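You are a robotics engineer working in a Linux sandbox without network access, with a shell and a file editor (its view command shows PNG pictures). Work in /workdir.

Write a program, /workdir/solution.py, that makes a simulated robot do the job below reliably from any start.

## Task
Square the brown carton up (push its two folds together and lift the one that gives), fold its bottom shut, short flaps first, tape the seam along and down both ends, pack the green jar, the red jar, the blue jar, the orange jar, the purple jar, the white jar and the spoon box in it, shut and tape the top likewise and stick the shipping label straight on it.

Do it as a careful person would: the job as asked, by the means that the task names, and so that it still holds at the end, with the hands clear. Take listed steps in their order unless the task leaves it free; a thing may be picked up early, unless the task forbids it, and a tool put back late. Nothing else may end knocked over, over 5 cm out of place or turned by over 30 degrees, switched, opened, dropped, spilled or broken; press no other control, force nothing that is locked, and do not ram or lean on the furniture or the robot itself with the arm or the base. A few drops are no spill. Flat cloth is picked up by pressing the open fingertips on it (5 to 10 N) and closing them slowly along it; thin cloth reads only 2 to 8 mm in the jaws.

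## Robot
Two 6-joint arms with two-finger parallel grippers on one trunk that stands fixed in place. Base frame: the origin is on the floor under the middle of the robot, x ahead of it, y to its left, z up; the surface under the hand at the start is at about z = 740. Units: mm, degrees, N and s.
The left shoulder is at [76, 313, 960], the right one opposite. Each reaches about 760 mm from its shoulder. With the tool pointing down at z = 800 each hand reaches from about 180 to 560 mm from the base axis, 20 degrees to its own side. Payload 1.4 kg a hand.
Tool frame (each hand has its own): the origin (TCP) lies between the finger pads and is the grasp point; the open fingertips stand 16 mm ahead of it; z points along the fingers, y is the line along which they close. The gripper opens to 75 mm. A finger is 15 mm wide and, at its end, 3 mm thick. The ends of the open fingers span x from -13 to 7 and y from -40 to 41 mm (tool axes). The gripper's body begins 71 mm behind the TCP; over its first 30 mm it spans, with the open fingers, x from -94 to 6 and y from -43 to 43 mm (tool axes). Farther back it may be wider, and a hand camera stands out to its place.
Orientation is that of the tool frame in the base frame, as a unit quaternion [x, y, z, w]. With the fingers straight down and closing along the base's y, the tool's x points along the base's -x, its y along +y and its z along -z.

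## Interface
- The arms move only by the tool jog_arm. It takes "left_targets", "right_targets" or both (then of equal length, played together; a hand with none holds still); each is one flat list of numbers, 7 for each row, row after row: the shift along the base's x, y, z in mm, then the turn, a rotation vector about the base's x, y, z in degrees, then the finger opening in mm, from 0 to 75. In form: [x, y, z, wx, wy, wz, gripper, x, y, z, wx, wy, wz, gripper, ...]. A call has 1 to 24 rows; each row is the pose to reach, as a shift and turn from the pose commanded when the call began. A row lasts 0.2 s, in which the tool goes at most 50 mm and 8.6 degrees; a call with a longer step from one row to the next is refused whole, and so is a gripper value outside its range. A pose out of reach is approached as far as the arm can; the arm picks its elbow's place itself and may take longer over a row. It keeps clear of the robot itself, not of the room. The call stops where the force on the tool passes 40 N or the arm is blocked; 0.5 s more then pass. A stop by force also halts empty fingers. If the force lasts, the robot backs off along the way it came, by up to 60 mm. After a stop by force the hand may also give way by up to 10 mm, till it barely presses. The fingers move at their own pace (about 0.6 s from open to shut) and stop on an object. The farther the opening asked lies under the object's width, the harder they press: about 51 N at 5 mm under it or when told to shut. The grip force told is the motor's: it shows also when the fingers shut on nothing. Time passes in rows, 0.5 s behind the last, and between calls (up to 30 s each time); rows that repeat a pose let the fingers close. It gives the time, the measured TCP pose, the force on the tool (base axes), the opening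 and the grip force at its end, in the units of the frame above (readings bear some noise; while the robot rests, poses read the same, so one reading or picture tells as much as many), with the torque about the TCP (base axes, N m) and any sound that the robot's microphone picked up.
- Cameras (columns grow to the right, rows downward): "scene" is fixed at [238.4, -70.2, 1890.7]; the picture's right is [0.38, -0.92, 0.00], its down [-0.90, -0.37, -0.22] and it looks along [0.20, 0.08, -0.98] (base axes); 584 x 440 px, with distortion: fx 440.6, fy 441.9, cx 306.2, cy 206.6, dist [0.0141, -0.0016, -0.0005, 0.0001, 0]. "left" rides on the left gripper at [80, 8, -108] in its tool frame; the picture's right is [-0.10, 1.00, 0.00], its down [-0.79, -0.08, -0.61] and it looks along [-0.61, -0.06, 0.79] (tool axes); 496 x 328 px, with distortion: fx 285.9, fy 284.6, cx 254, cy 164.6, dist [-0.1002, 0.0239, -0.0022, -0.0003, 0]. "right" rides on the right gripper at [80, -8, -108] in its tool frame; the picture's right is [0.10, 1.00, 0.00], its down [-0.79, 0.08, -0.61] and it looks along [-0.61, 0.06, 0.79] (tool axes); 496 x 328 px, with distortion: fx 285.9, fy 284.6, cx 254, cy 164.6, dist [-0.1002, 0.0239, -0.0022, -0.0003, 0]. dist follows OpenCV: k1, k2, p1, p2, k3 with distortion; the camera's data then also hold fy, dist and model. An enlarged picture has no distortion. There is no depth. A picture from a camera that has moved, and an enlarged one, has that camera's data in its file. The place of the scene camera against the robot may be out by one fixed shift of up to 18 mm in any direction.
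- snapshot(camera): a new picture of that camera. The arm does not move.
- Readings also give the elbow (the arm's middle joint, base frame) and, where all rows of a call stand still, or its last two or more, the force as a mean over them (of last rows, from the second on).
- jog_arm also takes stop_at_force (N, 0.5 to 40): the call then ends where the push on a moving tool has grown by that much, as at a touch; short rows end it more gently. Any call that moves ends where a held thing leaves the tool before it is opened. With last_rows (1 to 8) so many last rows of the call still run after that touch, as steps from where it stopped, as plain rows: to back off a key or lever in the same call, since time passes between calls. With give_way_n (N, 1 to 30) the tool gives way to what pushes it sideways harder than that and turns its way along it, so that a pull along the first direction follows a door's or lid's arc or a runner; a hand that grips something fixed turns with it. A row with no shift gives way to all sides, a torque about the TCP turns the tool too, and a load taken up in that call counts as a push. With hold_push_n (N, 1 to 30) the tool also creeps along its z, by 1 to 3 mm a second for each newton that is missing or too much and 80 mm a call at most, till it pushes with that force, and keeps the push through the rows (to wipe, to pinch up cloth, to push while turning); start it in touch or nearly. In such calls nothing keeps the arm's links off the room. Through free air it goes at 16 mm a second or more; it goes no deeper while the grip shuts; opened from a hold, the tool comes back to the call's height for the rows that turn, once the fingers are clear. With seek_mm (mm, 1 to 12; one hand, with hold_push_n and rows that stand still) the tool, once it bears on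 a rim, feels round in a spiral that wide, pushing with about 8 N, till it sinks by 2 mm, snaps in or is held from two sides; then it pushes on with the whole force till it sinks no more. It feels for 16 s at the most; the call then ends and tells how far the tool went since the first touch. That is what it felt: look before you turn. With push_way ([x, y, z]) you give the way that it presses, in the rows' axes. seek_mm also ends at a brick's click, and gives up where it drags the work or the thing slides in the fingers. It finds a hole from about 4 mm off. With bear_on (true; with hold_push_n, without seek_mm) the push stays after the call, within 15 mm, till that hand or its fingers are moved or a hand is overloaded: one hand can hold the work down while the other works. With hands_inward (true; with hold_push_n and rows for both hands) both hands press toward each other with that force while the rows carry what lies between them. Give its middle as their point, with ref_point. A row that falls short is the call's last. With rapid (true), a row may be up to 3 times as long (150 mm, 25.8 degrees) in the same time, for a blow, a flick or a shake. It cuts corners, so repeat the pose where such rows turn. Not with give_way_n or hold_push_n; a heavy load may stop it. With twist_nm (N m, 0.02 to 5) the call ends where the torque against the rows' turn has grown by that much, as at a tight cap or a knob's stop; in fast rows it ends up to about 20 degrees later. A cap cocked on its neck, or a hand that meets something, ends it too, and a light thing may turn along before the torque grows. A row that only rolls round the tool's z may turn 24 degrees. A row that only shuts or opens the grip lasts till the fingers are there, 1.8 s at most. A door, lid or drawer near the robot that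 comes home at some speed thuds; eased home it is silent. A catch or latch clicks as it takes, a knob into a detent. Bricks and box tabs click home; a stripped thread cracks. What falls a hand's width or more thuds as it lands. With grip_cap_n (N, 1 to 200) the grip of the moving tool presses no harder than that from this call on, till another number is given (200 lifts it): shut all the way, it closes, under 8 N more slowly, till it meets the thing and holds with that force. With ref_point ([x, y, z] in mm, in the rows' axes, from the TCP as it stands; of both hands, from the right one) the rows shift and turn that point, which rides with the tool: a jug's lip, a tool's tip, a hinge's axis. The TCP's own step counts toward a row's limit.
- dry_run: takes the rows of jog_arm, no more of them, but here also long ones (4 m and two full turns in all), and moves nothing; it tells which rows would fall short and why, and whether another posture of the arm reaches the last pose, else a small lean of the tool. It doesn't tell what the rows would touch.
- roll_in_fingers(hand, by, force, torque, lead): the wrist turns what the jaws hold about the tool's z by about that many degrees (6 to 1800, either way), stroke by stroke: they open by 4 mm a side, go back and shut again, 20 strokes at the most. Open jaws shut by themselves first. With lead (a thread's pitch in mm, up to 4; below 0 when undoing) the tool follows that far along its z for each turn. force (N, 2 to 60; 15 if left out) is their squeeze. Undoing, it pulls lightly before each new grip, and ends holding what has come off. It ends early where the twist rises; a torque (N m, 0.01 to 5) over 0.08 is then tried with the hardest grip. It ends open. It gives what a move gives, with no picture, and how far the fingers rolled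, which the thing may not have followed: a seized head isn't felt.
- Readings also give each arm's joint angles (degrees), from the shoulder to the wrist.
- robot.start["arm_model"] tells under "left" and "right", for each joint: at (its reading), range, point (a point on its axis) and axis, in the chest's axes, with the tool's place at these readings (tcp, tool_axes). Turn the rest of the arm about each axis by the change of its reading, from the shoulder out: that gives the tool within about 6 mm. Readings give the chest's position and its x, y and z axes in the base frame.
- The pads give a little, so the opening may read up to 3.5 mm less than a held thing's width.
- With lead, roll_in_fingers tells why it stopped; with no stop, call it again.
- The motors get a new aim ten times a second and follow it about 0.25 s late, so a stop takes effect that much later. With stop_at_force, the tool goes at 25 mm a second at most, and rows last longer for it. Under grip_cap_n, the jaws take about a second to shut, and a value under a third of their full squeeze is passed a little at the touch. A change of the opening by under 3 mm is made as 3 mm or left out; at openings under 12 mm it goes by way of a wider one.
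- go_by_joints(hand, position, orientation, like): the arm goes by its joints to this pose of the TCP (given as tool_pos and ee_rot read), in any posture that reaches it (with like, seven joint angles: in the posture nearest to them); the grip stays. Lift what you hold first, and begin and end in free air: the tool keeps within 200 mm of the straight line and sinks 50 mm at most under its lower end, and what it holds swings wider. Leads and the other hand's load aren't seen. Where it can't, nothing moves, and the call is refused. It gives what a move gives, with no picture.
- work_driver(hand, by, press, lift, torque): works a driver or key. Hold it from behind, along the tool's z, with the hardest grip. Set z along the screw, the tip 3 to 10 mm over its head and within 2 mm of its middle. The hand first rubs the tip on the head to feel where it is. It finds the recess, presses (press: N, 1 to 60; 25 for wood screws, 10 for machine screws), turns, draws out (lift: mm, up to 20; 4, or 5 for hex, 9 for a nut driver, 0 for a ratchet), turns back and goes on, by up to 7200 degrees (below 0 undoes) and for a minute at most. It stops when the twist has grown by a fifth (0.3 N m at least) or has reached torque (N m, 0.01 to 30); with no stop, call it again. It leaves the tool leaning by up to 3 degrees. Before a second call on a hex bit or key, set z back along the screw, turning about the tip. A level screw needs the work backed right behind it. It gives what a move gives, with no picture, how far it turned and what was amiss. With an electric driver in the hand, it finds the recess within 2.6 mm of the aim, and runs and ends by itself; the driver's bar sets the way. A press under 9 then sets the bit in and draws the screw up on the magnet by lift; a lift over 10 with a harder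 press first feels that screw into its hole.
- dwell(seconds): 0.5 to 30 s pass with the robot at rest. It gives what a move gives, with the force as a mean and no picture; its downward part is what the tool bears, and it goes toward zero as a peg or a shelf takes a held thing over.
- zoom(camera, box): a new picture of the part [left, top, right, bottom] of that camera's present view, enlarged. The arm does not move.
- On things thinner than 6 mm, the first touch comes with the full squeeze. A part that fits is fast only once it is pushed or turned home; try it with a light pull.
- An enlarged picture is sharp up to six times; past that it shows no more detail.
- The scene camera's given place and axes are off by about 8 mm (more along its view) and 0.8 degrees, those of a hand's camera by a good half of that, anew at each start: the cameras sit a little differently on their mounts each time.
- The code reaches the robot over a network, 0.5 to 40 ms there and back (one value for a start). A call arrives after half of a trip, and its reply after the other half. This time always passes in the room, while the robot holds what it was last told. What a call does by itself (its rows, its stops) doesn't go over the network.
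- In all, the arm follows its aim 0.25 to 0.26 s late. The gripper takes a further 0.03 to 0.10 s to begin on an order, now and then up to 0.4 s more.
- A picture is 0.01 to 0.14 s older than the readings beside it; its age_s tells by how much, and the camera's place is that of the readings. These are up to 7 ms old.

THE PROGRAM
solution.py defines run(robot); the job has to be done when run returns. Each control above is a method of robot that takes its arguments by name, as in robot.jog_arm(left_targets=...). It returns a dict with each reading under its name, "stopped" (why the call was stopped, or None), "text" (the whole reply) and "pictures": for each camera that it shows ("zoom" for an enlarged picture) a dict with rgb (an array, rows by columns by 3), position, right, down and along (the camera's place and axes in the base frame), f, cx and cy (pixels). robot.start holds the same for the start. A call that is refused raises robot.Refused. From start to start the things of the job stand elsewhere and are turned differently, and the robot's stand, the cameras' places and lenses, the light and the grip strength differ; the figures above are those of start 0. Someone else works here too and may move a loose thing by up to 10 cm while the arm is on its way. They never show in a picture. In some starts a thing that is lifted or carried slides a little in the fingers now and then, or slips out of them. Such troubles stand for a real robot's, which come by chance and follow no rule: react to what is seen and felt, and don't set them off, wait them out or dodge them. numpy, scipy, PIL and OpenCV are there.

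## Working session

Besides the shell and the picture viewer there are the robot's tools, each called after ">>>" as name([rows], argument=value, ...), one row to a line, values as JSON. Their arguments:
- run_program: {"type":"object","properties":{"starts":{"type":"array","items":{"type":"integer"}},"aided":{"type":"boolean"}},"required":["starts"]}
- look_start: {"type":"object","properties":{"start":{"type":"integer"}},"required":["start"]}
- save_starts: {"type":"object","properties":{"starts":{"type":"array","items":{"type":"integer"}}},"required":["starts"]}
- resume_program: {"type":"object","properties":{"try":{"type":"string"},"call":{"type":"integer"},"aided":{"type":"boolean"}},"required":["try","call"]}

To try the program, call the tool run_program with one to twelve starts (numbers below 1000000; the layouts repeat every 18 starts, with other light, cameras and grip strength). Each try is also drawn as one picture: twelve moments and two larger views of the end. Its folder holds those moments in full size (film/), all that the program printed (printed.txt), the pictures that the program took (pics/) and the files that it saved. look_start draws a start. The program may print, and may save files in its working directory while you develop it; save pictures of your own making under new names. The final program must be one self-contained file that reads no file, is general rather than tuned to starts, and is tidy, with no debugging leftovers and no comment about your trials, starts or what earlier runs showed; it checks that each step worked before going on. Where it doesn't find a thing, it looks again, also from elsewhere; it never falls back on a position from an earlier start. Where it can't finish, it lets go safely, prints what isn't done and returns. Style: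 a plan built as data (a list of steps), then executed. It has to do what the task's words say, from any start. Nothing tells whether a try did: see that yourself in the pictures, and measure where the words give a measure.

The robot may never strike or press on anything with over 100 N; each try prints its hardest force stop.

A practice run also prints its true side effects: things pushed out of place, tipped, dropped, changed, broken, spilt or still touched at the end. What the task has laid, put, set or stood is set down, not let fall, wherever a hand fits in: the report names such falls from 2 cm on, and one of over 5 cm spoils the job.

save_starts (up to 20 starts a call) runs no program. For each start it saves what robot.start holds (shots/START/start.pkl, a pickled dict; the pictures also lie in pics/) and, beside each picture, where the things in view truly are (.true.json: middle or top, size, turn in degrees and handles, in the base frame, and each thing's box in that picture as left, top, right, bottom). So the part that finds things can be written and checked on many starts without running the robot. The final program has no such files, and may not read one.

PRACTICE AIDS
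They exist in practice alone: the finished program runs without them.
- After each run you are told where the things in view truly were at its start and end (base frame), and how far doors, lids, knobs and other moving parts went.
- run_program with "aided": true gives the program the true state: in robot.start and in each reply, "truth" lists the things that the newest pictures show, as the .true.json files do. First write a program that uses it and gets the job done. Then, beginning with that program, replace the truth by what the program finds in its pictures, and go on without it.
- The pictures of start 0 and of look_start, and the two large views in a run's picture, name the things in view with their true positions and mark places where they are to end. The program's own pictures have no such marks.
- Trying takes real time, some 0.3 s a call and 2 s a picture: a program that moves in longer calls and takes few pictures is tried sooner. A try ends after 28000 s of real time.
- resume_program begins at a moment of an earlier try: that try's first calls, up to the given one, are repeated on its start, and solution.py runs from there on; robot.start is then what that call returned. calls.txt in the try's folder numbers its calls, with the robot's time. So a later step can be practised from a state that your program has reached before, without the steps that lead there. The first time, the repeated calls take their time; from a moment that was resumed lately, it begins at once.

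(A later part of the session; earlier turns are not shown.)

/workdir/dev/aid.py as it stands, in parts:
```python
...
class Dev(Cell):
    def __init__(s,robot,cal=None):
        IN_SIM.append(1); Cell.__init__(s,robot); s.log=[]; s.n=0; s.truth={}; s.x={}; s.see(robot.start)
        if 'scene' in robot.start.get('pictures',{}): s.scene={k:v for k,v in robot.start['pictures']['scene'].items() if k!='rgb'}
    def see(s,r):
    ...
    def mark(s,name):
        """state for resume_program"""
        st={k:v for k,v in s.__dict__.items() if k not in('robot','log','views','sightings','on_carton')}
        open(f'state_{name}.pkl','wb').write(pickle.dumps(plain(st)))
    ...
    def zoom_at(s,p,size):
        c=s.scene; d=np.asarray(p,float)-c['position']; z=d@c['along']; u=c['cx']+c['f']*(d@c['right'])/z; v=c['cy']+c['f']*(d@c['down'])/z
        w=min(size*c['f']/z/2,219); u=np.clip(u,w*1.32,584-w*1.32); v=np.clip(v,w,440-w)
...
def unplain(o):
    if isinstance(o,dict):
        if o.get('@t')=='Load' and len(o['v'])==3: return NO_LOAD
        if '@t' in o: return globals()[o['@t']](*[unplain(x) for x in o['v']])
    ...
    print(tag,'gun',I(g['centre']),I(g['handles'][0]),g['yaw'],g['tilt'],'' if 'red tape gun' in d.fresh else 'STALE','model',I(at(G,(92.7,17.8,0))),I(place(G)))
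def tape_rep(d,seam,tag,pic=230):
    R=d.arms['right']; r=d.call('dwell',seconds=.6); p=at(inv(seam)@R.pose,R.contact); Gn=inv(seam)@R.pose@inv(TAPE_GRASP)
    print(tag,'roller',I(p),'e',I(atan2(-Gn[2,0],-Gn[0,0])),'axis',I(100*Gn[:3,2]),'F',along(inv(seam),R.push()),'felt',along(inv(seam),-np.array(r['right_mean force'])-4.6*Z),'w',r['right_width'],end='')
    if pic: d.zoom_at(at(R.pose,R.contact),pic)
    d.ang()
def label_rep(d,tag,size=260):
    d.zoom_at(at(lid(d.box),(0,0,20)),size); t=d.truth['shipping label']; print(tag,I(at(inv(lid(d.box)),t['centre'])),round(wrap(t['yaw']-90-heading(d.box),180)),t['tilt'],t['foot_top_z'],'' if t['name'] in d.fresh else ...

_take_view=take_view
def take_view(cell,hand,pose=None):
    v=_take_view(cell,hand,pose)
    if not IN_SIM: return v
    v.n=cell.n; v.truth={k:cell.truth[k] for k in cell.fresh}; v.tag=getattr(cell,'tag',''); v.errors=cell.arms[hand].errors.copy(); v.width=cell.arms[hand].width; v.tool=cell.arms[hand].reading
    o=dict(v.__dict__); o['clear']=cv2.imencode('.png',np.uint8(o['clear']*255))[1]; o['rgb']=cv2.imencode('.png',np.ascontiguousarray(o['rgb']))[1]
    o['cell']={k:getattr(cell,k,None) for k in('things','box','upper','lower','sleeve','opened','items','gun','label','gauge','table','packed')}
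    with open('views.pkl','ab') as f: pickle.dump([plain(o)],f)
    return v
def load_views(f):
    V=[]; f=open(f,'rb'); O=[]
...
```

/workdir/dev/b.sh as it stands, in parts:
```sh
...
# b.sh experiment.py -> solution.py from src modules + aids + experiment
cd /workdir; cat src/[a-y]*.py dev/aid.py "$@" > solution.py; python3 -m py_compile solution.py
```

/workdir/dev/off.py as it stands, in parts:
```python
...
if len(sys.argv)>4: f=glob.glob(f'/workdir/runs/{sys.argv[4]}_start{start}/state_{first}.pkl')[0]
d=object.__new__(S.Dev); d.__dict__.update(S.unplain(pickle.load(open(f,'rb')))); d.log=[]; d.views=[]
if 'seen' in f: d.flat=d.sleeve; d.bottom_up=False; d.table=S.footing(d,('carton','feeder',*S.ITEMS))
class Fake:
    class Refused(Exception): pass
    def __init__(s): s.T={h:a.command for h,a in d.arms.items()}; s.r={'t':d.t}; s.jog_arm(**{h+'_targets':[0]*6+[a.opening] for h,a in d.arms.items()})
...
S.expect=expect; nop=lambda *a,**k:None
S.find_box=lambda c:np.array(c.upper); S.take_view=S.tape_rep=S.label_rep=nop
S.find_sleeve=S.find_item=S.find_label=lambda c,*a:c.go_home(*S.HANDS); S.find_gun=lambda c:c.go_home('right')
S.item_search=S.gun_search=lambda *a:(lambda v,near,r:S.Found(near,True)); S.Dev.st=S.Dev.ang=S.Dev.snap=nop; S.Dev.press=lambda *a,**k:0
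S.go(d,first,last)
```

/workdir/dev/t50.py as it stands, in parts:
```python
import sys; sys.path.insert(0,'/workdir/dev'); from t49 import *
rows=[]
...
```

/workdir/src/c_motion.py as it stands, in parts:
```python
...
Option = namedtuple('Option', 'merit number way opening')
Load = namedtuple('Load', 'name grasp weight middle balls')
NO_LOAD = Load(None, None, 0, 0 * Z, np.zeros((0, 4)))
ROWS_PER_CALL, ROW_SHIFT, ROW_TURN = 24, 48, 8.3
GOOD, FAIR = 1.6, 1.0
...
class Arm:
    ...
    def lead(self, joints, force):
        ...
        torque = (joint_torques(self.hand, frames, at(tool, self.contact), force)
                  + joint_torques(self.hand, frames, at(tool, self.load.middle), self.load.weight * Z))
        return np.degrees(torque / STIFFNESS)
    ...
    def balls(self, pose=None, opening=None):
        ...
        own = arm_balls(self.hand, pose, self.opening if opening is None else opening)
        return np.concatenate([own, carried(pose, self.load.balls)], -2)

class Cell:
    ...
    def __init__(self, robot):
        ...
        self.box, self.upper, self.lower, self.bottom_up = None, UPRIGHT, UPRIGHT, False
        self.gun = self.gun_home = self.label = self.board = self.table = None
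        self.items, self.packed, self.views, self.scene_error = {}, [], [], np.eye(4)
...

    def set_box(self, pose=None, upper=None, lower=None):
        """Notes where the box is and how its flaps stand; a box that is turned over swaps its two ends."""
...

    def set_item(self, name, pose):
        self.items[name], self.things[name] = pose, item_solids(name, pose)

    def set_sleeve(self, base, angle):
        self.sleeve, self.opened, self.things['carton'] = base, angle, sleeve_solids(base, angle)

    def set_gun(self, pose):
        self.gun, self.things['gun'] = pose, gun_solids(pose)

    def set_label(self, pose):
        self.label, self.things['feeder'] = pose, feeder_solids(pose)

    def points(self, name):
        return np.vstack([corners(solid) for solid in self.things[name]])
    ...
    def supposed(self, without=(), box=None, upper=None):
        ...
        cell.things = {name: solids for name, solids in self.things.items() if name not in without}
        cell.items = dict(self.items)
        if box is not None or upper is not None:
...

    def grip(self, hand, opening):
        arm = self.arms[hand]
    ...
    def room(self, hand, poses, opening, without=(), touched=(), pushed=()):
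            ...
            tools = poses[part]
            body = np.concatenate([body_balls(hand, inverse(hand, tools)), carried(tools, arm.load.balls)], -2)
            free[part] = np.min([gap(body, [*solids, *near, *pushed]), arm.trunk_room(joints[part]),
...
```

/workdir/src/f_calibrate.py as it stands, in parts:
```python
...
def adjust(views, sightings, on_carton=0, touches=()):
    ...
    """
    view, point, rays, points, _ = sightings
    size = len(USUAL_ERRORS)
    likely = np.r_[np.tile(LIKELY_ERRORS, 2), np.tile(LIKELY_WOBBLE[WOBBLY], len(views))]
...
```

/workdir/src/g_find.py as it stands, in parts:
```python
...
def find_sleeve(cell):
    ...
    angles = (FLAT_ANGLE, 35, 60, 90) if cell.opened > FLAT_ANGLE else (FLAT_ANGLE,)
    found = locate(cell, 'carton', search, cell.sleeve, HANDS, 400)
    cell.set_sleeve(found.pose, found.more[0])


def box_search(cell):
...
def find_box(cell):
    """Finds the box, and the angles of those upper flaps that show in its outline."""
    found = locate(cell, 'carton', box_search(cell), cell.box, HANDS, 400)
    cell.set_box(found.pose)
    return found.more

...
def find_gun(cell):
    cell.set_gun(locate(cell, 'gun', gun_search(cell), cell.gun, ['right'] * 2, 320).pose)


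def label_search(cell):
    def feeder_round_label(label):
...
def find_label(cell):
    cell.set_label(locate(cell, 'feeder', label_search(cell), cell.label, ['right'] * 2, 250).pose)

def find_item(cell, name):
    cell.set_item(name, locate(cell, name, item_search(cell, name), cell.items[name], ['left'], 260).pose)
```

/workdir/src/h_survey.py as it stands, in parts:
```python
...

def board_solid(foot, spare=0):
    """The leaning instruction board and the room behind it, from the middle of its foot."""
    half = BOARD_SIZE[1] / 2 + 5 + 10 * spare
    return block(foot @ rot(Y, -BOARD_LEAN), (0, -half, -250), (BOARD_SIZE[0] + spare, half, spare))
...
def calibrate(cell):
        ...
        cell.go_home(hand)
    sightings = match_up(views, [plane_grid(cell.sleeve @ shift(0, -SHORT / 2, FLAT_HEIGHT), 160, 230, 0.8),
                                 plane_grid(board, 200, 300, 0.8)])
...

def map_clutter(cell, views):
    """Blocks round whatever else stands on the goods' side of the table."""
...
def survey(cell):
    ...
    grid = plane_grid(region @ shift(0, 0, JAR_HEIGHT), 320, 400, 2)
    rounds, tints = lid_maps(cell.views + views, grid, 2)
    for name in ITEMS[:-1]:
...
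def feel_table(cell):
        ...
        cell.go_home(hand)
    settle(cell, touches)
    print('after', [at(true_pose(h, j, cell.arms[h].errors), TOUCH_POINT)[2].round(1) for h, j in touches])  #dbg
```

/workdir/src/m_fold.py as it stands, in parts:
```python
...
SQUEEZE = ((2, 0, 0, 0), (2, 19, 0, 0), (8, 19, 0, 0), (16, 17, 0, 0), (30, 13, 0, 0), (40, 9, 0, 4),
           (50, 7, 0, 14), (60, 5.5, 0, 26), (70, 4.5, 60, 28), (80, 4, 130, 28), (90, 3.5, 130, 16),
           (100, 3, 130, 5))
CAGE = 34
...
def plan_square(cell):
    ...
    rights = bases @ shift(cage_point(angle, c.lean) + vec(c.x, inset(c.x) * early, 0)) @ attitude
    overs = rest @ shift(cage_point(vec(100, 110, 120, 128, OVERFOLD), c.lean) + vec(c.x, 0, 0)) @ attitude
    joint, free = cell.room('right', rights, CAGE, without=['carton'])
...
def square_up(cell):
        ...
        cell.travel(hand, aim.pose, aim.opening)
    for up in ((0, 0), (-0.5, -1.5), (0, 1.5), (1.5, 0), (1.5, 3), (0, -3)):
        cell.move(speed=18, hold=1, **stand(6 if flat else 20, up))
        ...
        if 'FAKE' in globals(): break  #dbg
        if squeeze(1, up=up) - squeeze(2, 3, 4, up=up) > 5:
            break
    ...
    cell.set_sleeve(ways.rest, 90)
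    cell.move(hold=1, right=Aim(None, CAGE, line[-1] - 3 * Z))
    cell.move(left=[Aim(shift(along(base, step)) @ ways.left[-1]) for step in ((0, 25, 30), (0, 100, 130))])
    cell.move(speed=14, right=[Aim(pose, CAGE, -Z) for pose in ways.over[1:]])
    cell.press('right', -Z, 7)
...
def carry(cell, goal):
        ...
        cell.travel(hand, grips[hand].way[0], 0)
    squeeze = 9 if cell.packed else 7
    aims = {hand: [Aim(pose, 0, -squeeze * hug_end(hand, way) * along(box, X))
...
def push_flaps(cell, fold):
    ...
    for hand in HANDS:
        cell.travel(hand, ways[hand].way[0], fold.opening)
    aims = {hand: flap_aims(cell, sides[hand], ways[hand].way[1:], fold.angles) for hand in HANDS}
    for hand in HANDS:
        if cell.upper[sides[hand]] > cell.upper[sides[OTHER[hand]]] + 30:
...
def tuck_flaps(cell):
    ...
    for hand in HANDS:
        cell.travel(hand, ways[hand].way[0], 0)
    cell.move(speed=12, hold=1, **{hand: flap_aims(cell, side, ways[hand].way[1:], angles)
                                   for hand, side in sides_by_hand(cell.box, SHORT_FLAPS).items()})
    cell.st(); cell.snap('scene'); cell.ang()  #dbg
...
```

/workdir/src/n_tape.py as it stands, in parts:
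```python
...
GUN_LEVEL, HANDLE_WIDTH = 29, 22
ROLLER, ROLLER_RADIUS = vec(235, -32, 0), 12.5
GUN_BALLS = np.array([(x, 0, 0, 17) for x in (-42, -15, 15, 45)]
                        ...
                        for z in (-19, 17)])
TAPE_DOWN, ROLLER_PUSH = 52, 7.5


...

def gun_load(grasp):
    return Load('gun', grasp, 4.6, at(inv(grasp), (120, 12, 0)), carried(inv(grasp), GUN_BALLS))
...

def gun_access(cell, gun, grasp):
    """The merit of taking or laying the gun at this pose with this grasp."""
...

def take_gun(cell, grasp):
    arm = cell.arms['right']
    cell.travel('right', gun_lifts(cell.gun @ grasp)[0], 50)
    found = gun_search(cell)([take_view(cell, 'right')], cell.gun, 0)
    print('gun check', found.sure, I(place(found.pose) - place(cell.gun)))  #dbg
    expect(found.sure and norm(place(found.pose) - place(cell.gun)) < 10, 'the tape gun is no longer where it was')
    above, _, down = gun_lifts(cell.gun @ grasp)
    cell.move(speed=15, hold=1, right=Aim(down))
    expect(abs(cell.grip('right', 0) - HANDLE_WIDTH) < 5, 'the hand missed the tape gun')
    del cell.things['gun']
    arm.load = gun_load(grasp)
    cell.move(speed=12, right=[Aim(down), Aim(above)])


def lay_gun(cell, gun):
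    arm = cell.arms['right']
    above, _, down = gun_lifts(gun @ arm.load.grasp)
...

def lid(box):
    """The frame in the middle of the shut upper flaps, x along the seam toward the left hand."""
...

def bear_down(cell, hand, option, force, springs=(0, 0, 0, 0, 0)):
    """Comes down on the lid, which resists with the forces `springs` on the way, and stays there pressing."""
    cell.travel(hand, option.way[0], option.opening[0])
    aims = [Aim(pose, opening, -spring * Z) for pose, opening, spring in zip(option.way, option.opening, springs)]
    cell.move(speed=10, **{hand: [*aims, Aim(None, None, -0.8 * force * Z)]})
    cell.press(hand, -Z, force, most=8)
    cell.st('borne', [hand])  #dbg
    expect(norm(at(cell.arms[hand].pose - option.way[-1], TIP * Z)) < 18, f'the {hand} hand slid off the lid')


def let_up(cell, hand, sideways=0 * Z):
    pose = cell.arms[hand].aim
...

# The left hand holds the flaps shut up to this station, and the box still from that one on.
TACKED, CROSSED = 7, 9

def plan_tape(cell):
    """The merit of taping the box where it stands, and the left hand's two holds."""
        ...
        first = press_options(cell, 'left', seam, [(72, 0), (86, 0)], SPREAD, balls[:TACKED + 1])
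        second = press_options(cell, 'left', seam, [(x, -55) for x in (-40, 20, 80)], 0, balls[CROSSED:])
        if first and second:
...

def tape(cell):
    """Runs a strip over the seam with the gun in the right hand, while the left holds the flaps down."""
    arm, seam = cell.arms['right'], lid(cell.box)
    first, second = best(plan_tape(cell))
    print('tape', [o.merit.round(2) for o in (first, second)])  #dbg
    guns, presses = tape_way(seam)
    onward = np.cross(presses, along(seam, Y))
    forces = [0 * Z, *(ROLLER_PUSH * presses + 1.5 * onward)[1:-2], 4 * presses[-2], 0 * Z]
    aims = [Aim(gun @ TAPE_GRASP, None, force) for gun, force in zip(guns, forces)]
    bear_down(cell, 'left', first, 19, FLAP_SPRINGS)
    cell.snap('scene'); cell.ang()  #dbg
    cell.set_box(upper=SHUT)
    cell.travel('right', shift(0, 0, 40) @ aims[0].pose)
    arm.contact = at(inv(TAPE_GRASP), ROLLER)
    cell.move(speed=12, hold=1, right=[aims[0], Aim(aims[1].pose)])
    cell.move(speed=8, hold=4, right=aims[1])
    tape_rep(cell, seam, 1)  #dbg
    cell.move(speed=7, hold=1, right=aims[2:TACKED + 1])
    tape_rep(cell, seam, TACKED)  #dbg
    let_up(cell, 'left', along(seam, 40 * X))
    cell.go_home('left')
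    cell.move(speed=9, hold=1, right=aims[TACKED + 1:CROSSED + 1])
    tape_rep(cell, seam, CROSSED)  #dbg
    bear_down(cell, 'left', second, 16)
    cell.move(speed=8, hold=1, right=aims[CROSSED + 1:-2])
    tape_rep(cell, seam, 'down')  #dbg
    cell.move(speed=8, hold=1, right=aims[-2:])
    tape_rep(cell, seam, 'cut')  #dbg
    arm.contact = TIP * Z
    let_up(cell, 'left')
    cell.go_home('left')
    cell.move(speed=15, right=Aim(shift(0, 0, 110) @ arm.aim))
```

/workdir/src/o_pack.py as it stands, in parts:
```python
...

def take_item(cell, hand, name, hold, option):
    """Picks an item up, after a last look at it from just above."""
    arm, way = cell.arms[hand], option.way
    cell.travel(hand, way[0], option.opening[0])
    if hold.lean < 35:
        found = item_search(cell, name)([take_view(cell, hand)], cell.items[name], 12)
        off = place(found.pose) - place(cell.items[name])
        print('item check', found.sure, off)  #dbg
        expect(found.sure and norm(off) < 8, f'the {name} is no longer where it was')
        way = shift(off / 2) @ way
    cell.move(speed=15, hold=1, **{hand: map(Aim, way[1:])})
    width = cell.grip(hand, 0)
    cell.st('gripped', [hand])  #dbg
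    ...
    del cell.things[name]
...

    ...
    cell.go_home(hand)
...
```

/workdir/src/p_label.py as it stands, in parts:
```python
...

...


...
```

```bash
cd /workdir; cp -r src /tmp/src_0930; cat > src/l_handle.py <<'EOF'


# ---------------------------------------------------------------------------------------------
# Picking things up and setting them down
# ---------------------------------------------------------------------------------------------

def holds_on(arm):
    return abs(arm.width - arm.load.width) < 6


def pick_up(cell, hand, load):
    """From the start of the load's way, goes down it, grips and comes up again."""
    arm = cell.arms[hand]
    cell.move(speed=15, hold=1, **{hand: map(Aim, load.way[1:])})
    if abs(cell.grip(hand, 0) - load.width) > 6:
        cell.grip(hand, load.opening)
        raise Trouble(f'the hand missed the {load.name}')
    arm.load = load
    cell.handled.add(load.name)
    del cell.things[load.name]
    cell.move(speed=14, **{hand: map(Aim, load.way[::-1])})
    held_rep(cell, hand, 'lifted')  #dbg


def put_down(cell, hand, way, opening, way_out):
    """From the start of a way, goes down it till the load stands, which may hang lower than it was taken."""
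    arm, load = cell.arms[hand], cell.arms[hand].load
    held_rep(cell, hand, 'carried')  #dbg
    cell.move(speed=18, hold=1, **{hand: map(Aim, way[1:-2])})
    cell.move(speed=5, hold=1, stop_at_force=22, **{hand: map(Aim, way[-2:])})
    cell.st('down', [hand])  #dbg
    expect(holds_on(arm), f'the {load.name} slipped out of the hand')
    expect(norm(place(arm.pose - way[-1])) < 24, f'something is in the way of the {load.name}')
    arm.load = NO_LOAD
    cell.grip(hand, opening)
    cell.set_thing(load.name, way[-1] @ inv(load.grasp))
    cell.move(speed=15, **{hand: map(Aim, way_out)})


def put_back(cell, hand):
    """Sets the load down where it was taken, or, if it has been lost, notes where to look for it."""
    arm, load = cell.arms[hand], cell.arms[hand].load
    if holds_on(arm):
        cell.travel(hand, load.way[0])
        put_down(cell, hand, load.way, load.opening, load.way[-2::-1])
    else:
        taken, lost = (pose @ inv(load.grasp) for pose in (load.way[-1], arm.pose))
        cell.set_thing(load.name, moved(taken, *place(lost - taken)[:2], wrap(heading(lost) - heading(taken))))
        arm.load = NO_LOAD


EOF
cat > /tmp/e.py <<'EOF'
import sys,re; sys.path.insert(0,'/workdir/dev'); from ed import *
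# ---- motion
sub('src/c_motion.py',"""Load = namedtuple('Load', 'name grasp weight middle balls')
NO_LOAD = Load(None, None, 0, 0 * Z, np.zeros((0, 4)))""","""Load = namedtuple('Load', 'name way opening grasp width weight middle balls')
NO_LOAD = Load(None, None, 0, np.eye(4), 0, 0, 0 * Z, np.zeros((0, 4)))""")
sub('src/c_motion.py',"at(tool, self.load.middle)","at(tool @ inv(self.load.grasp), self.load.middle)")
sub('src/c_motion.py',"carried(pose, self.load.balls)","carried(pose @ inv(self.load.grasp), self.load.balls)")
sub('src/c_motion.py',"body = np.concatenate([body_balls(hand, inverse(hand, tools)), carried(tools, arm.load.balls)], -2)","body = body_balls(hand, inverse(hand, tools))")
between('src/c_motion.py',"        self.gun = self.gun_home = self.label","    def set_box(",'''        self.poses, self.packed, self.handled, self.sounds = {}, [], set(), ''
        self.gun_home = self.board = self.table = self.scene = self.survey = None
        self.scene_error = np.eye(4)

    def call(self, control, **arguments):
        reply = getattr(self.robot, control)(**arguments)
        self.sounds += ' '.join(re.findall('heard.*', reply['text']))
        if 'left_joint angles' in reply:
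            for arm in self.arms.values():
                arm.read(reply)
        return reply

''')
between('src/c_motion.py',"    def set_item(","    def points(",'''    def set_sleeve(self, base, angle):
        self.sleeve, self.opened, self.things['carton'] = base, angle, sleeve_solids(base, angle)

    def set_thing(self, name, pose):
        solids = gun_solids(pose) if name == GUN else feeder_solids(pose) if name == FEEDER else item_solids(name, pose)
        self.poses[name], self.things[name] = pose, solids

''')
sub('src/c_motion.py',"cell.items = dict(self.items)","cell.poses = dict(self.poses)")
sub('src/c_motion.py',"    def grip(self, hand, opening):",'''    def catch_up(self, hand, direction):
        """Where the contact point has been held back from its aim, goes on in this direction till it is there."""
        arm = self.arms[hand]
        goal = at(arm.aim, arm.contact)
        for _ in range(3):
            behind = (goal - at(arm.pose, arm.contact)) @ direction
            print('behind', round(behind, 1), end=' ')  #dbg
            if behind < 6:
                break
            self.move(speed=8, hold=1, **{hand: Aim(shift(min(behind, 10) * direction) @ arm.aim, None, arm.force)})

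    def grip(self, hand, opening):''')
import glob
for f in glob.glob('/workdir/src/*.py')+['/workdir/dev/aid.py','/workdir/dev/off.py']:
    s=open(f).read()
    s=re.sub(r"\b(cell|then|d)\.items\[",r"\1.poses[",s)
    s=re.sub(r"\b(cell|d)\.gun\b(?!_)",r"\1.poses[GUN]",s); s=re.sub(r"\b(cell|d)\.label\b",r"\1.poses[FEEDER]",s)
    s=s.replace('.set_gun(','.set_thing(GUN, ').replace('.set_label(','.set_thing(FEEDER, ').replace('.set_item(','.set_thing(')
    s=s.replace("'gun'","GUN").replace("'feeder'","FEEDER")
    open(f,'w').write(s)
sub('src/c_motion.py',"ROWS_PER_CALL, ROW_SHIFT","GUN, FEEDER, LABEL = 'tape gun', 'label feeder', 'label'\nROWS_PER_CALL, ROW_SHIFT")
# ---- finding
sub('src/g_find.py',"""    found = locate(cell, 'carton', search, cell.sleeve, HANDS, 400)
    cell.set_sleeve(found.pose, found.more[0])
""","""    found = locate(cell, 'carton', search, cell.sleeve, HANDS, 400)
    cell.set_sleeve(found.pose, found.more[0])
    watch(cell)
""")
sub('src/g_find.py',"""    found = locate(cell, 'carton', box_search(cell), cell.box, HANDS, 400)
    cell.set_box(found.pose)
""","""    hands = ['left'] * 2 if cell.arms['right'].load.name else HANDS
    found = locate(cell, 'carton', box_search(cell), cell.box, hands, 400)
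    cell.set_box(found.pose)
    watch(cell)
""")
sub('src/g_find.py',"""['right'] * 2, 320).pose)
""","""['right'] * 2, 320).pose)
    if GUN not in cell.handled:
        cell.gun_home = cell.poses[GUN]
""")
open('/workdir/src/g_find.py','a').write('''def loose(cell):
    """The goods that stand on the table, the nearest to the work first."""
    return sorted(set(ITEMS) & set(cell.things), key=lambda name: norm(place(cell.poses[name]) - WORK))


def watch(cell):
    """Takes a view from above to compare later ones with, and follows up goods that show at a new place."""
    cell.scene = overview(cell)
    for name in loose(cell):
        found = item_search(cell, name)([cell.scene], cell.poses[name])
        if found.sure and norm(place(found.pose - cell.poses[name])) > 18:
            print('watch', name, I(place(found.pose - cell.poses[name])))  #dbg
            cell.set_thing(name, found.pose)
            find_item(cell, name)


def expect_unmoved(cell):
    """The last look before touching the carton: no card may show where there was none before."""
    before, now = cell.scene, overview(cell)
    was_card = ndimage.binary_fill_holes(grown(np.uint8(likeness(before.tints(), 'card') > -0.3), 2))
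    near = grown(now.covered([cell.points('carton')]), 45) * now.clear * before.clear
    strayed = ndimage.binary_opening((likeness(now.tints(), 'card') * near > 0.3) & ~was_card)
    print('strayed', strayed.sum(), end=' ')  #dbg
    expect(strayed.sum() < 60, 'the carton has been moved')


''')
# ---- survey
sub('src/h_survey.py',"    cell.gun_home = cell.poses[GUN]\n","")
between('src/h_survey.py',"    sightings = match_up(views, [plane_grid","def map_clutter(",'''    scene = overview(cell)
    grids = plane_grid(shift(flat_middle(cell) + FLAT_HEIGHT * Z), 180, 240, 0.8), plane_grid(board, 200, 300, 0.8)
    sightings = match_up([*views, scene], grids)
    errors, points, misses = adjust(views, sightings)
    expect(len(points) > 100 and np.median(misses) < 0.5, 'the pictures do not agree with each other')
    correct(cell, views, errors)
    fit_flat(cell, views[:11], 66)
    cell.things['board'] = [board_solid(fit_board(foot, points[sightings.plane == 1]))]
    x, y, _ = at(inv(cell.sleeve), points).T
    on_carton = (sightings.plane == 0) & (np.abs(x) < LONG_WALL / 2) & (np.abs(y + SHORT) < LONG / 2)
    cell.survey = Survey(views, scene, sightings, on_carton)
    settle(cell)


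def settle(cell, touches=()):
    """Works out the errors of the arms and the fixed camera, and with them the carton's and the board's places."""
    views, scene, sightings, on_carton = cell.survey
    errors, points, _ = adjust(views, sightings, on_carton, touches)
    correct(cell, views, errors)
    own = sightings.view == len(views)
    cell.scene_error = scene_error(scene, sightings.ray[own], points[sightings.point[own]])
    expect(fit_flat(cell, views[:11], 22), 'the flat carton is not to be seen')
    cell.flat = cell.sleeve
    cell.board = fit_board(shift(flat_middle(cell) + BOARD_GUESS), points[sightings.plane == 1])
    cell.things['board'] = [board_solid(cell.board)]


''')
sub('src/h_survey.py',"\n\ndef board_solid(","Survey = namedtuple('Survey', 'views scene sightings on_carton')\n\n\ndef board_solid(")
sub('src/h_survey.py',"lid_maps(cell.views + views","lid_maps(cell.survey.views + views")
sub('src/h_survey.py',"    settle(cell, touches)\n","    settle(cell, touches)\n    cell.survey = None\n")
sub('src/f_calibrate.py',"    view, point, rays, points, _ = sightings\n","    view, point, rays = (part[sightings.view < len(views)] for part in sightings[:3])\n    points = sightings.places\n")
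# ---- squaring and folding
sub('src/m_fold.py',"(90, 3.5, 130, 16),\n           (100, 3, 130, 5))","(92, 3.5, 130, 12),\n           (104, 3, 130, 0))")
sub('src/m_fold.py',"vec(100, 110, 120, 128, OVERFOLD)","vec(100, 112, 120, 128, OVERFOLD)")
sub('src/m_fold.py',"squeeze(2, 3, 4, up=up) > 5","squeeze(2, 3, 4, up=up) > 0")
sub('src/m_fold.py',"    for up in ((0, 0), (-0.5","    expect_unmoved(cell)\n    for up in ((0, 0), (-0.5")
sub('src/m_fold.py',"line[-1] - 3 * Z))\n","line[-1] - 5 * Z))\n    cell.press('right', -Z, 7, most=5)\n    cell.st('held'); cell.ang()  #dbg\n")
sub('src/m_fold.py',"Aim(pose, CAGE, -Z) for","Aim(pose, CAGE, -4 * Z) for")
sub('src/m_fold.py',"    squeeze = 9 if","    expect_unmoved(cell)\n    squeeze = 9 if")
sub('src/m_fold.py',"ways[hand].way[0], fold.opening)\n","ways[hand].way[0], fold.opening)\n    expect_unmoved(cell)\n")
sub('src/m_fold.py',"        cell.travel(hand, ways[hand].way[0], 0)\n","        cell.travel(hand, ways[hand].way[0], 0)\n    expect_unmoved(cell)\n")
# ---- taping
sub('src/n_tape.py',"TAPE_DOWN, ROLLER_PUSH = 52, 7.5\n","")
sub('src/n_tape.py',"ROLLER, ROLLER_RADIUS = vec(235, -32, 0), 12.5","ROLLER = vec(235, -32, 0)")
between('src/n_tape.py',"def gun_load(","def gun_access(",'''# The stations of a strip up one end, along the seam and down the other end: the roller's way along
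# the seam and its height over the lid, the handle's elevation, and the push along and upward.
# At the corners the push turns later than the way, or the roller would be caught under them.
TAPE_WAY = np.array([
    (-151, -52, 92, 0, 0), (-126, -52, 92, 0, 0), (-126, -52, 92, 7, 0), (-126, -45, 92, 7, 2.5),
    (-126, -15, 90, 6.5, 2.5), (-126, -5, 90, 5, 2.5), (-120, 8, 90, 4.5, 2), (-104, 13, 90, 2.5, 0),
    (-98, 12.5, 90, 2, -7), (-55, 12.5, 90, 1.5, -7.5), (-5, 12.5, 88, 1.5, -7.5), (30, 12.5, 72, 1.5, -7.5),
    (65, 12.5, 54, 1.5, -7.5), (98, 12.5, 46, 1.5, -7), (106, 12.5, 45, 2, -5), (124, 4, 43, 2, -3.5),
    (128, -10, 41, 0, -2.5), (126, -12, 40, -7, -2), (126, -52, 40, -7, -2), (134, -52, 66, -4, 0),
    (161, -42, 66, 0, 0)])
STUCK, CLIMBED, TACKED, CROSSED, ROUNDED, DOWN_END, CUT = 2, 7, 10, 12, 16, 18, 19


def tape_way(seam):
    """The gun's poses and pushes at the stations; `seam` lies on the shut flaps, x the way of travel."""
    way, up, raised, ahead, upward = TAPE_WAY.T
    guns = seam @ shift(way, 0, up) @ rot(Y, 180 - raised) @ rot(X, -90) @ shift(-ROLLER)
    return guns, along(seam, vec(ahead, 0, upward))


def gun_lifts(grasps):
    """Ways down onto the handle for these tool poses."""
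    return shift(0, 0, vec(70, 40, 20, 0)) @ grasps


''')
between('src/n_tape.py',"def take_gun(","def lid(box)",'''def take_gun(cell, grasp):
    gun = cell.poses[GUN]
    cell.travel('right', gun_lifts(gun @ grasp)[0], 50)
    found = gun_search(cell)([take_view(cell, 'right')], gun, 0)
    print('gun check', found.sure, I(place(found.pose) - place(gun)))  #dbg
    expect(found.sure and norm(place(found.pose - gun)) < 10, 'the tape gun is no longer where it was')
    pick_up(cell, 'right', Load(GUN, gun_lifts(gun @ grasp), 50, grasp, HANDLE_WIDTH, 4.6, vec(120, 12, 0), GUN_BALLS))


def lay_gun(cell, gun):
    way = gun_lifts(gun @ cell.arms['right'].load.grasp)
    cell.travel('right', way[0])
    put_down(cell, 'right', way, 50, way[:1])


''')
between('src/n_tape.py',"def bear_down(","def let_up(",'''def bear_down(cell, hand, option, force, springs=(0, 0, 0, 0, 0)):
    """From the start of a way, comes down on the lid, which resists with the forces `springs`, and stays there."""
    aims = [Aim(pose, opening, -spring * Z) for pose, opening, spring in zip(option.way, option.opening, springs)]
    cell.move(speed=10, **{hand: [*aims, Aim(None, None, -0.8 * force * Z)]})
    cell.press(hand, -Z, force, most=8)
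    cell.st('borne', [hand])  #dbg
    expect(norm(at(cell.arms[hand].pose - option.way[-1], TIP * Z)) < 18, f'the {hand} hand slid off the lid')


''')
between('src/n_tape.py',"# The left hand holds the flaps shut up to","def plan_tape(","")
sub('src/n_tape.py',"for x in (-40, 20, 80)","for x in (-40, 0, 40)")
between('src/n_tape.py',"def tape(cell)",None,'''def tape(cell):
    """Runs a strip over the seam with the gun in the right hand.

    The left hand holds the flaps shut till the strip does, then the box, and takes up the roller's push.
    """
    left, right, seam = cell.arms['left'], cell.arms['right'], lid(cell.box)
    first, second = best(plan_tape(cell))
    print('tape', [o.merit.round(2) for o in (first, second)])  #dbg
    aims, ahead = [Aim(gun @ TAPE_GRASP, None, push) for gun, push in zip(*tape_way(seam))], along(seam, X)

    def roll(start, end, share=0, speed=8, hold=1):
        ways = {'right': aims[start + 1:end + 1]}
        if share:
            ways['left'] = [Aim(None, None, left.force * Z - share * (aim.force @ ahead) * ahead) for aim in ways['right']]
        cell.move(speed=speed, hold=hold, **ways)
        tape_rep(cell, seam, end, 230 * (end in (TACKED, DOWN_END, CUT)))  #dbg

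    cell.travel('left', first.way[0], first.opening[0])
    expect_unmoved(cell)
    bear_down(cell, 'left', first, 21, FLAP_SPRINGS)
    cell.set_box(upper=SHUT)
    cell.travel('right', shift(0, 0, 40) @ aims[0].pose)
    held_rep(cell, 'right', 'at start')  #dbg
    right.contact, cell.sounds = at(inv(TAPE_GRASP), ROLLER), ''
    roll(-1, STUCK, 1.05, speed=10, hold=4)
    roll(STUCK, CLIMBED, 1.05, speed=7)
    cell.catch_up('right', Z)
    roll(CLIMBED, TACKED, 1.05)
    expect('rip' in cell.sounds, 'the tape did not stick')
    let_up(cell, 'left', 40 * ahead)
    cell.go_home('left')
    roll(TACKED, CROSSED, speed=9)
    cell.travel('left', second.way[0], 0)
    bear_down(cell, 'left', second, 16)
    roll(CROSSED, ROUNDED, 0.6)
    cell.catch_up('right', -Z)
    roll(ROUNDED, DOWN_END, 0.6)
    roll(DOWN_END, CUT, 0.6)
    print(cell.sounds)  #dbg
    roll(CUT, CUT + 1, 0.6)
    right.contact = TIP * Z
    let_up(cell, 'left')
    cell.go_home('left')
    cell.move(speed=15, right=Aim(shift(0, 0, 110) @ right.aim))
    expect('snap' in cell.sounds, 'the tape was not cut')


''')
# ---- packing
between('src/o_pack.py',"def take_item(","def bare_spots(",'''def take_item(cell, hand, name, hold, option):
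    """Picks an item up, after a last look at it from just above."""
    pose, way = cell.poses[name], option.way
    cell.travel(hand, way[0], option.opening[0])
    if hold.lean < 35:
        found = item_search(cell, name)([take_view(cell, hand)], pose, 12)
        off = place(found.pose - pose)
        print('item check', found.sure, off)  #dbg
        expect(found.sure and norm(off) < 8, f'the {name} is no longer where it was')
        way = shift(off / 2) @ way
    spin = heading(way[-1] @ inv(item_grasp(name, hold))) - heading(pose)
    pick_up(cell, hand, Load(name, way, option.opening[0], item_grasp(name, hold), item_width(name), 1.2, 0 * Z, item_balls(name)))


''')
sub('src/o_pack.py',"    spin = heading(way[-1] @ inv(item_grasp(name, hold))) - heading(pose)\n","")
sub('src/o_pack.py',"    leave_item(cell, hand, hold, put.way, put.opening[0], put.way[-2::-1])\n","    cell.travel(hand, put.way[0])\n    put_down(cell, hand, put.way, put.opening[0], put.way[-2::-1])\n")
sub('src/o_pack.py',"    leave_item(cell, hand, hold, put.way[:5], item_width(name) + 5, put.way[5:])\n","    cell.travel(hand, put.way[0])\n    expect_unmoved(cell)\n    put_down(cell, hand, put.way[:5], item_width(name) + 5, put.way[5:])\n")
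# ---- steps
between('src/q_steps.py',"def loose(cell)","def make_room(","")
sub('src/q_steps.py',"'x y yaw suits')","'x y yaw suits enough', defaults=(GOOD - 0.2,))")
sub('src/q_steps.py',"if here > GOOD - 0.2:","if here > stand.enough:")
sub('src/q_steps.py',"FOR_TAPING =","FOR_SHUTTING = Stand(410, -30, 110, lambda cell: plan_flaps(cell, SHUT_LONG)[0], 0.6)\nFOR_TAPING =")
sub('src/q_steps.py',"FOR_TUCKING =","FOR_RAISING = Stand(400, 0, 98, lambda cell: plan_flaps(cell, RAISE_SHORT)[0], 0.3)\nFOR_TUCKING =")
between('src/q_steps.py',"def fold_flaps(","def tape_seam(",'''def fold_flaps(cell, fold, stand):
    stand_box(cell, stand)
    short = push_flaps(cell, fold)
    seen = find_box(cell)
    print('short', I(short), 'seen', I(seen))  #dbg
    if max(short) > 20 or max(abs(seen[side] - fold.rest) for side in fold.pair) > 25:
        cell.set_box(upper=list(seen))
        raise Trouble('the flaps did not go as far as they should')


def fold_bottom(cell):
    if max(cell.upper[side] for side in LONG_FLAPS) < 25:
        fold_flaps(cell, OVERFOLD_SHORT, FOR_FOLDING)
    fold_flaps(cell, SHUT_LONG, FOR_SHUTTING)


''')
between('src/q_steps.py',"def spread_top(","def return_gun(",'''def pack(cell, name):
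    stand_box(cell, FOR_PACKING._replace(suits=lambda then: item_merit(then, name), enough=0))
    find_item(cell, name)
    pack_item(cell, name)
    find_box(cell)
    pack_rep(cell)  #dbg


def fold_top(cell):
    if max(cell.upper[side] for side in LONG_FLAPS) < 25:
        stand_box(cell, FOR_TUCKING)
        tuck_flaps(cell)
        seen = find_box(cell)
        print('seen', I(seen))  #dbg
    fold_flaps(cell, SHUT_LONG, FOR_SHUTTING)


def label_box(cell):
    if cell.arms['right'].load.name != LABEL:
        stand_box(cell, FOR_LABELLING)
        find_label(cell)
        take_label(cell)
    stick_label(cell)
    find_box(cell)


''')
between('src/q_steps.py',"def packing_merit(","FOR_TIPPING =",'''def item_merit(cell, name):
    return top((put.merit, None) for _, _, put in packing_ways(cell, name))[0]


def packing_merit(cell):
    spread = cell.supposed(upper=(-50, 0, -50, 0))
    puts = [item_merit(spread, name) for name in ITEMS[1::2] + ITEMS[-1:]]
    return weakest(*puts, plan_flaps(cell, SPREAD_SHORT)[0], plan_flaps(spread, RAISE_SHORT)[0])


''')
sub('src/r_plan.py',"spread_top)","fold_flaps, (SPREAD_SHORT, FOR_PACKING))")
sub('src/r_plan.py',"(RAISE_SHORT,)","(RAISE_SHORT, FOR_RAISING)")
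sub('src/r_plan.py',"tuck_top","fold_top")
between('src/r_plan.py',"def let_go(","def attempt(",'''def let_go(cell, keep=None):
    """After trouble: sets down what the hands hold, except the thing `keep`, and takes them out of the way."""
    for arm in cell.arms.values():
        arm.accept()
        arm.contact = TIP * Z
    for hand, arm in cell.arms.items():
        cell.move(speed=12, **{hand: Aim(shift(0, 0, 30) @ arm.aim @ shift(0, 0, -15))})
    for hand in sorted(HANDS, key=lambda hand: bool(cell.arms[hand].load.name)):
        if cell.arms[hand].load.name not in (None, keep):
            put_back(cell, hand)
        cell.go_home(hand)


''')
sub('src/r_plan.py',"            let_go(cell)\n","            let_go(cell, keep=LABEL if number + 1 < TRIES else None)\n")
# ---- label
between('src/p_label.py',"def plan_label(","    hanging, heights",'''def label_takes(cell):
    """For each pinch the way to it, level at first, and that way's merit."""
    feeder = cell.poses[FEEDER]
    takes = feeder @ LABEL_BEND @ label_pinches()[0]
    level = shift(0, 0, place(feeder)[2] - at(takes, TIP * Z)[..., 2]) @ takes
    takes = np.concatenate([shift(along(feeder, -35 * X)) @ level, level, takes], 1)
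    return takes, merit(*cell.room('right', takes, 26, without=[FEEDER], touched=cell.things[FEEDER]))


def plan_label(cell):
    """The right hand's ways to lay the label on the box and to wipe it, and the left hand's hold on it."""
    (pinches, cost), load = label_pinches(), cell.arms['right'].load
    if load.name == LABEL:
        pinches, cost = load.grasp[None, None], 0
    else:
        cost = cost + np.maximum(0, 2 - label_takes(cell)[1])
''')
sub('src/p_label.py',"10, cost + np.maximum(0, 2 - taking),","10, cost,")
sub('src/p_label.py',"""                plans.append((weakest(lay.merit, score),
                              (takes[lay.number], lay, ways['right'], holds[ways['left'].number])))""","""                plans.append((weakest(lay.merit, score), (lay, ways['right'], holds[ways['left'].number])))""")
sub('src/p_label.py',"114, 76, 28, 75\n","114, 76, 28, 75\nLABEL_BEND = shift(LABEL_FREE - LABEL_LONG / 2, 0, 2)\n")
between('src/p_label.py',"def stick_label(","    label_rep(cell, 'over')",'''def take_label(cell):
    """Pinches the label's free end and peels it off the feeder."""
    number = best(plan_label(cell))[0].number
    way, feeder = label_takes(cell)[0][number], cell.poses[FEEDER]
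    cell.travel('right', way[0], 26)
    cell.move(speed=10, hold=1, right=map(Aim, way[1:]))
    cell.grip('right', 0)
    cell.move(speed=10, right=[Aim(shift(along(feeder, step)) @ way[-1]) for step in ((-5, 0, 12), (-30, 0, 100))])
    drooping = carried(rot(Y, 40), vec(vec(20, 55, 90).repeat(2), [-28, 28] * 3, 0, 15))
    cell.arms['right'].load = Load(LABEL, None, 26, label_pinches()[0][number, 0], 0, 0, 0 * Z, drooping)
    held_rep(cell, 'right', 'peeled')  #dbg


def stick_label(cell):
    """Rolls the label onto the lid from its far end and strokes it down."""
    arm = cell.arms['right']
    lay, wipe, hold = best(plan_label(cell))
    print('label', lay.merit, wipe.merit, hold.merit)  #dbg
    cell.travel('right', lay.way[0])
    expect_unmoved(cell)
''')
sub('src/p_label.py',"    bear_down(cell, 'left', hold, 12)","    cell.travel('left', hold.way[0], 0)\n    bear_down(cell, 'left', hold, 12)")
# ---- aids
sub('dev/aid.py',"'robot','log','views','sightings','on_carton'","'robot','log','survey'")
sub('dev/aid.py',"s.scene={k:v","s.scene_cam={k:v"); sub('dev/aid.py',"c=s.scene;","c=s.scene_cam;")
sub('dev/aid.py',"'items',GUN,'label','gauge'","'poses','gauge'")
between('dev/aid.py',"def tape_rep(","def label_rep(",'''def tape_rep(d,seam,tag,pic=230):
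    R=d.arms['right']; L=d.arms['left']; p=at(inv(seam)@R.pose,R.contact); Gn=inv(seam)@R.pose@inv(TAPE_GRASP)
    if pic: d.zoom_at(at(R.pose,R.contact),pic)
    else: d.snap('scene')
    g=d.truth['red tape gun']; t=d.truth['brown carton']
    print(f'[{d.n}]',tag,'roller',I(p),'e',I(atan2(-Gn[2,0],-Gn[0,0])),'axis',I(100*Gn[:3,2]),'F',along(inv(seam),R.push()),'L',along(inv(seam),L.push()),'gun',held_error(d,'right'),'box',box_error(d),'t',t['tilt'])
def held_error(d,hand):
    a=d.arms[hand]; n={GUN:'red tape gun',LABEL:'shipping label'}.get(a.load.name,a.load.name); t=d.truth[n]; G=inv(d.gauge@a.pose@inv(a.load.grasp))
    if a.load.name==GUN: o=I(at(G,t['handles'][0]))+I(at(G,t['centre'])-(92.7,17.8,0))
    else: o=I(at(G,t['centre']))+f" t{t['tilt']}"
    return o+('' if n in d.fresh else '?')
def held_rep(d,hand,tag):
    d.tag=tag; take_view(d,hand); d.tag=''; print(f'[{d.n}] held',tag,held_error(d,hand),'w',d.arms[hand].width)
def pack_rep(d):
    F=inv(d.gauge@floor(d.box)); print('   packed',' '.join(f"{n[0]}{I(at(F,d.truth[n]['centre']))}t{d.truth[n]['tilt']}{'' if n in d.fresh else '?'}" for n in d.packed))
''')
between('dev/aid.py',"_take_view=take_view","def load_views(",'''_take_view=take_view; _overview=overview
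def keep_view(cell,v):
    if not IN_SIM: return v
    o=dict(v.__dict__,n=cell.n,truth={k:cell.truth[k] for k in cell.fresh},tag=getattr(cell,'tag',''),arms={h:dict(pose=a.pose,width=a.width,load=a.load,errors=a.errors) for h,a in cell.arms.items()})
    o['clear']=cv2.imencode('.png',np.uint8(o['clear']*255))[1]; o['rgb']=cv2.imencode('.png',np.ascontiguousarray(o['rgb']))[1]
    o['cell']={k:getattr(cell,k,None) for k in('things','box','upper','lower','sleeve','opened','poses','gauge','table','packed')}
    with open('views.pkl','ab') as f: pickle.dump([plain(o)],f)
    return v
def take_view(cell,hand,pose=None): return keep_view(cell,_take_view(cell,hand,pose))
def overview(cell): return keep_view(cell,_overview(cell))
''')
sub('dev/aid.py',"if o.get('@t')=='Load' and len(o['v'])==3","if o.get('@t')=='Load' and len(o['v'])<8")
EOF
python3 /tmp/e.py && dev/b.sh dev/x18.py; grep -n "\.items\b[^(]" src/*.py dev/aid.py | cut -c1-200; grep -n "cell.views\|leave_item\|gun_load" src/*.py
```

```text
(no output)
```

```bash
cd /workdir; cat > /tmp/e.py <<'EOF'
import sys,re; sys.path.insert(0,'/workdir/dev'); from ed import *
sub('src/p_label.py',"    cell.arms['right'].load = Load(LABEL, None, 26, label_pinches()[0][number, 0], 0, 0, 0 * Z, drooping)\n",
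"    cell.arms['right'].load = Load(LABEL, shift(0, 0, vec(100, 20, 5)) @ way[-1], 26, label_pinches()[0][number, 0],\n                                   0, 0, 0 * Z, drooping)\n    cell.handled.add(LABEL)\n")
sub('src/q_steps.py',"    if cell.arms['right'].load.name != LABEL:\n","    if LABEL not in cell.handled:\n")
sub('src/q_steps.py',"    stick_label(cell)\n    find_box","    if cell.arms['right'].load.name == LABEL:\n        stick_label(cell)\n    find_box")
sub('src/r_plan.py',"        cell.move(speed=12, **{hand: Aim(shift(0, 0, 30) @ arm.aim @ shift(0, 0, -15))})","        opening = arm.opening if arm.load.name else max(arm.opening, 8)\n        cell.move(speed=12, **{hand: [Aim(None, opening), Aim(shift(0, 0, 30) @ arm.aim @ shift(0, 0, -15))]})")
sub('dev/off.py',"d.log=[]; d.views=[]\n","""d.log=[]
if 'items' in d.__dict__:
    d.poses=dict(d.items); d.handled=set(); d.sounds=''; d.poses[S.GUN]=d.gun; d.poses[S.FEEDER]=d.label; d.things[S.GUN]=d.things.pop('gun'); d.things[S.FEEDER]=d.things.pop('feeder'); del d.items
""")
sub('dev/off.py',"S.take_view=S.tape_rep","S.expect_unmoved=S.held_rep=S.pack_rep=S.take_view=S.tape_rep")
sub('dev/off.py',"S.Dev.press=","S.Dev.grip=lambda c,h,o:(S.Cell.grip(c,h,o),np.nan)[1]; S.holds_on=lambda a:True; S.Dev.catch_up=S.Dev.press=")
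EOF
python3 /tmp/e.py && dev/b.sh dev/x18.py; time dev/offs.sh "16 14"; tail -n 70 /tmp/off16.txt | cut -c1-160; tail -n 12 /tmp/off14.txt | cut -c1-200
```

```text
== 3 square the carton up [call 219 t=318 real 0]
== 4 stand it bottom up [call 237 t=351 real 2]
stand -inf 1.77
carry [420 -20 860] [98] [np.float64(2.19), np.float64(1.64)]
== 5 fold the bottom shut [call 246 t=373 real 6]
flaps [np.float64(1.97), np.float64(1.97)]
short [24 17] seen [88 0 88 0]
fold the bottom shut: the flaps did not go as far as they should
   at fold_flaps:2481 < fold_bottom:2486 < attempt:2589 [253]
FAILED 5 fold the bottom shut ['the flaps did not go as far as they should']
memory 133 cpu 8
== 3 square the carton up [call 228 t=342 real 0]
== 4 stand it bottom up [call 246 t=374 real 2]
stand -inf 1.49
carry [400 0 860] [98] [np.float64(2.18), np.float64(1.12)]
== 5 fold the bottom shut [call 255 t=397 real 11]
flaps [np.float64(1.97), np.float64(1.97)]
short [24 18] seen [88 0 88 0]
fold the bottom shut: the flaps did not go as far as they should
   at fold_flaps:2481 < fold_bottom:2486 < attempt:2589 [262]
FAILED 5 fold the bottom shut ['the flaps did not go as far as they should']
memory 133 cpu 13
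real	0m13.692s
user	0m20.980s
sys	0m0.632s
```

```bash
cd /workdir; sed -i 's/^S.go(d,first,last)/_p=S.push_flaps; S.push_flaps=lambda *a:(_p(*a),[0,0])[1]\nS.go(d,first,last)/' dev/off.py; time dev/offs.sh "16 14"; tail -n 70 /tmp/off16.txt | cut -c1-160; tail -n 12 /tmp/off14.txt | cut -c1-200
```

```text
short [0 0] seen [88 0 88 0]
flaps [np.float64(1.88), np.float64(2.02)]
short [0 0] seen [88 51 88 51]
== 6 tape the bottom [call 259 t=415 real 10]
stand -inf 1.81
carry [460 -60 861] [133] [np.float64(2.22), np.float64(2.15)]
gun turn 1.9332307104446187 [391 -440 769] [58]
gun check True [0 0 0]
gun check True [0 0 0]
tape [np.float64(2.03), np.float64(1.54)]

seen [90 90 90 90]
== 7 turn it right side up [call 310 t=547 real 17]
stand -inf 2.08
carry [440 -20 818] [90] [np.float64(2.15), np.float64(2.11)]
stand -inf 1.37
carry [400 0 789] [90] [np.float64(2.17), np.float64(2.18)]
== 8 spread the short top flaps [call 328 t=588 real 55]
stand 1.16 1.38
carry [400 0 789] [90] [np.float64(2.21), np.float64(2.23)]
flaps [np.float64(2.03), np.float64(2.03)]
short [0 0] seen [-50 0 -50 0]
== 9 pack the green jar [call 343 t=625 real 86]
pack green jar left Hold(lean=8, offset=0, depth=10) 1.93 1.44
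item check True [0. 0. 0.]
== 10 pack the red jar [call 356 t=655 real 89]
pack red jar left Hold(lean=16, offset=0, depth=10) 1.92 1.75
item check True [0. 0. 0.]
== 11 pack the blue jar [call 369 t=685 real 91]
move blue jar left Hold(lean=58, offset=0, depth=8.333333333333334) 1.39 2.16 [378 257 792]
pack blue jar left Hold(lean=8, offset=0, depth=10) 2.19 1.44
item check True [0. 0. 0.]
== 12 pack the orange jar [call 393 t=739 real 96]
move orange jar left Hold(lean=52, offset=0, depth=9.333333333333334) 2.14 2.21 [377 255 792]
pack orange jar left Hold(lean=8, offset=0, depth=10) 2.19 1.44
item check True [0. 0. 0.]
== 13 pack the purple jar [call 417 t=790 real 99]
move purple jar left Hold(lean=63, offset=0, depth=7.5) 1.21 1.42 [376 256 792]
pack purple jar left Hold(lean=16, offset=0, depth=10) 2.17 1.75
item check True [0. 0. 0.]
== 14 pack the white jar [call 441 t=844 real 104]
pack white jar left Hold(lean=16, offset=0, depth=10) 2.23 1.75
item check True [0. 0. 0.]
== 15 pack the spoon box [call 454 t=874 real 107]
move spoon box left Hold(lean=45, offset=-35, depth=13) 1.83 2.16 [434 250 765]
pack spoon box left Hold(lean=-8, offset=44, depth=6) 2.16 0.67
item check True [0. 0. 0.]
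== 16 raise the short top flaps [call 478 t=924 real 110]
flaps [np.float64(1.91), np.float64(1.91)]
short [0 0] seen [6 0 6 0]
== 17 fold the top shut [call 484 t=940 real 112]
stand -inf 1.48
carry [440 -20 789] [110] [np.float64(2.23), np.float64(2.17)]
tuck right 3 [np.float64(1.91), np.float64(1.05), np.float64(1.36)]
seen [90 0 90 51]
flaps [np.float64(1.94), np.float64(2.02)]
short [0 0] seen [90 51 90 51]
== 18 tape the top [call 512 t=1023 real 129]
stand -inf 1.42
carry [460 -40 789] [133] [np.float64(2.21), np.float64(1.04)]
gun check True [0 0 0]
tape [np.float64(2.03), np.float64(1.71)]

seen [90 90 90 90]
== 19 stick the label on [call 552 t=1133 real 137]
label 2.2079210566062826 2.053055769560134 2.1240902519198017
== 20 put the tape gun back [call 569 t=1179 real 150]
gun check True [0 0 0]
done []
memory 496 cpu 150
stand -inf 1.51
carry [440 -20 789] [133] [np.float64(2.21), np.float64(1.44)]
gun check True [0 0 0]
tape [np.float64(2.03), np.float64(1.25)]

seen [90 90 90 90]
== 19 stick the label on [call 560 t=1153 real 116]
label 2.1654195496326953 2.099578533795979 2.1333333333333333
== 20 put the tape gun back [call 577 t=1198 real 129]
gun check True [0 0 0]
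done []
memory 497 cpu 129
real	2m31.254s
user	4m33.746s
sys	0m4.998s
```

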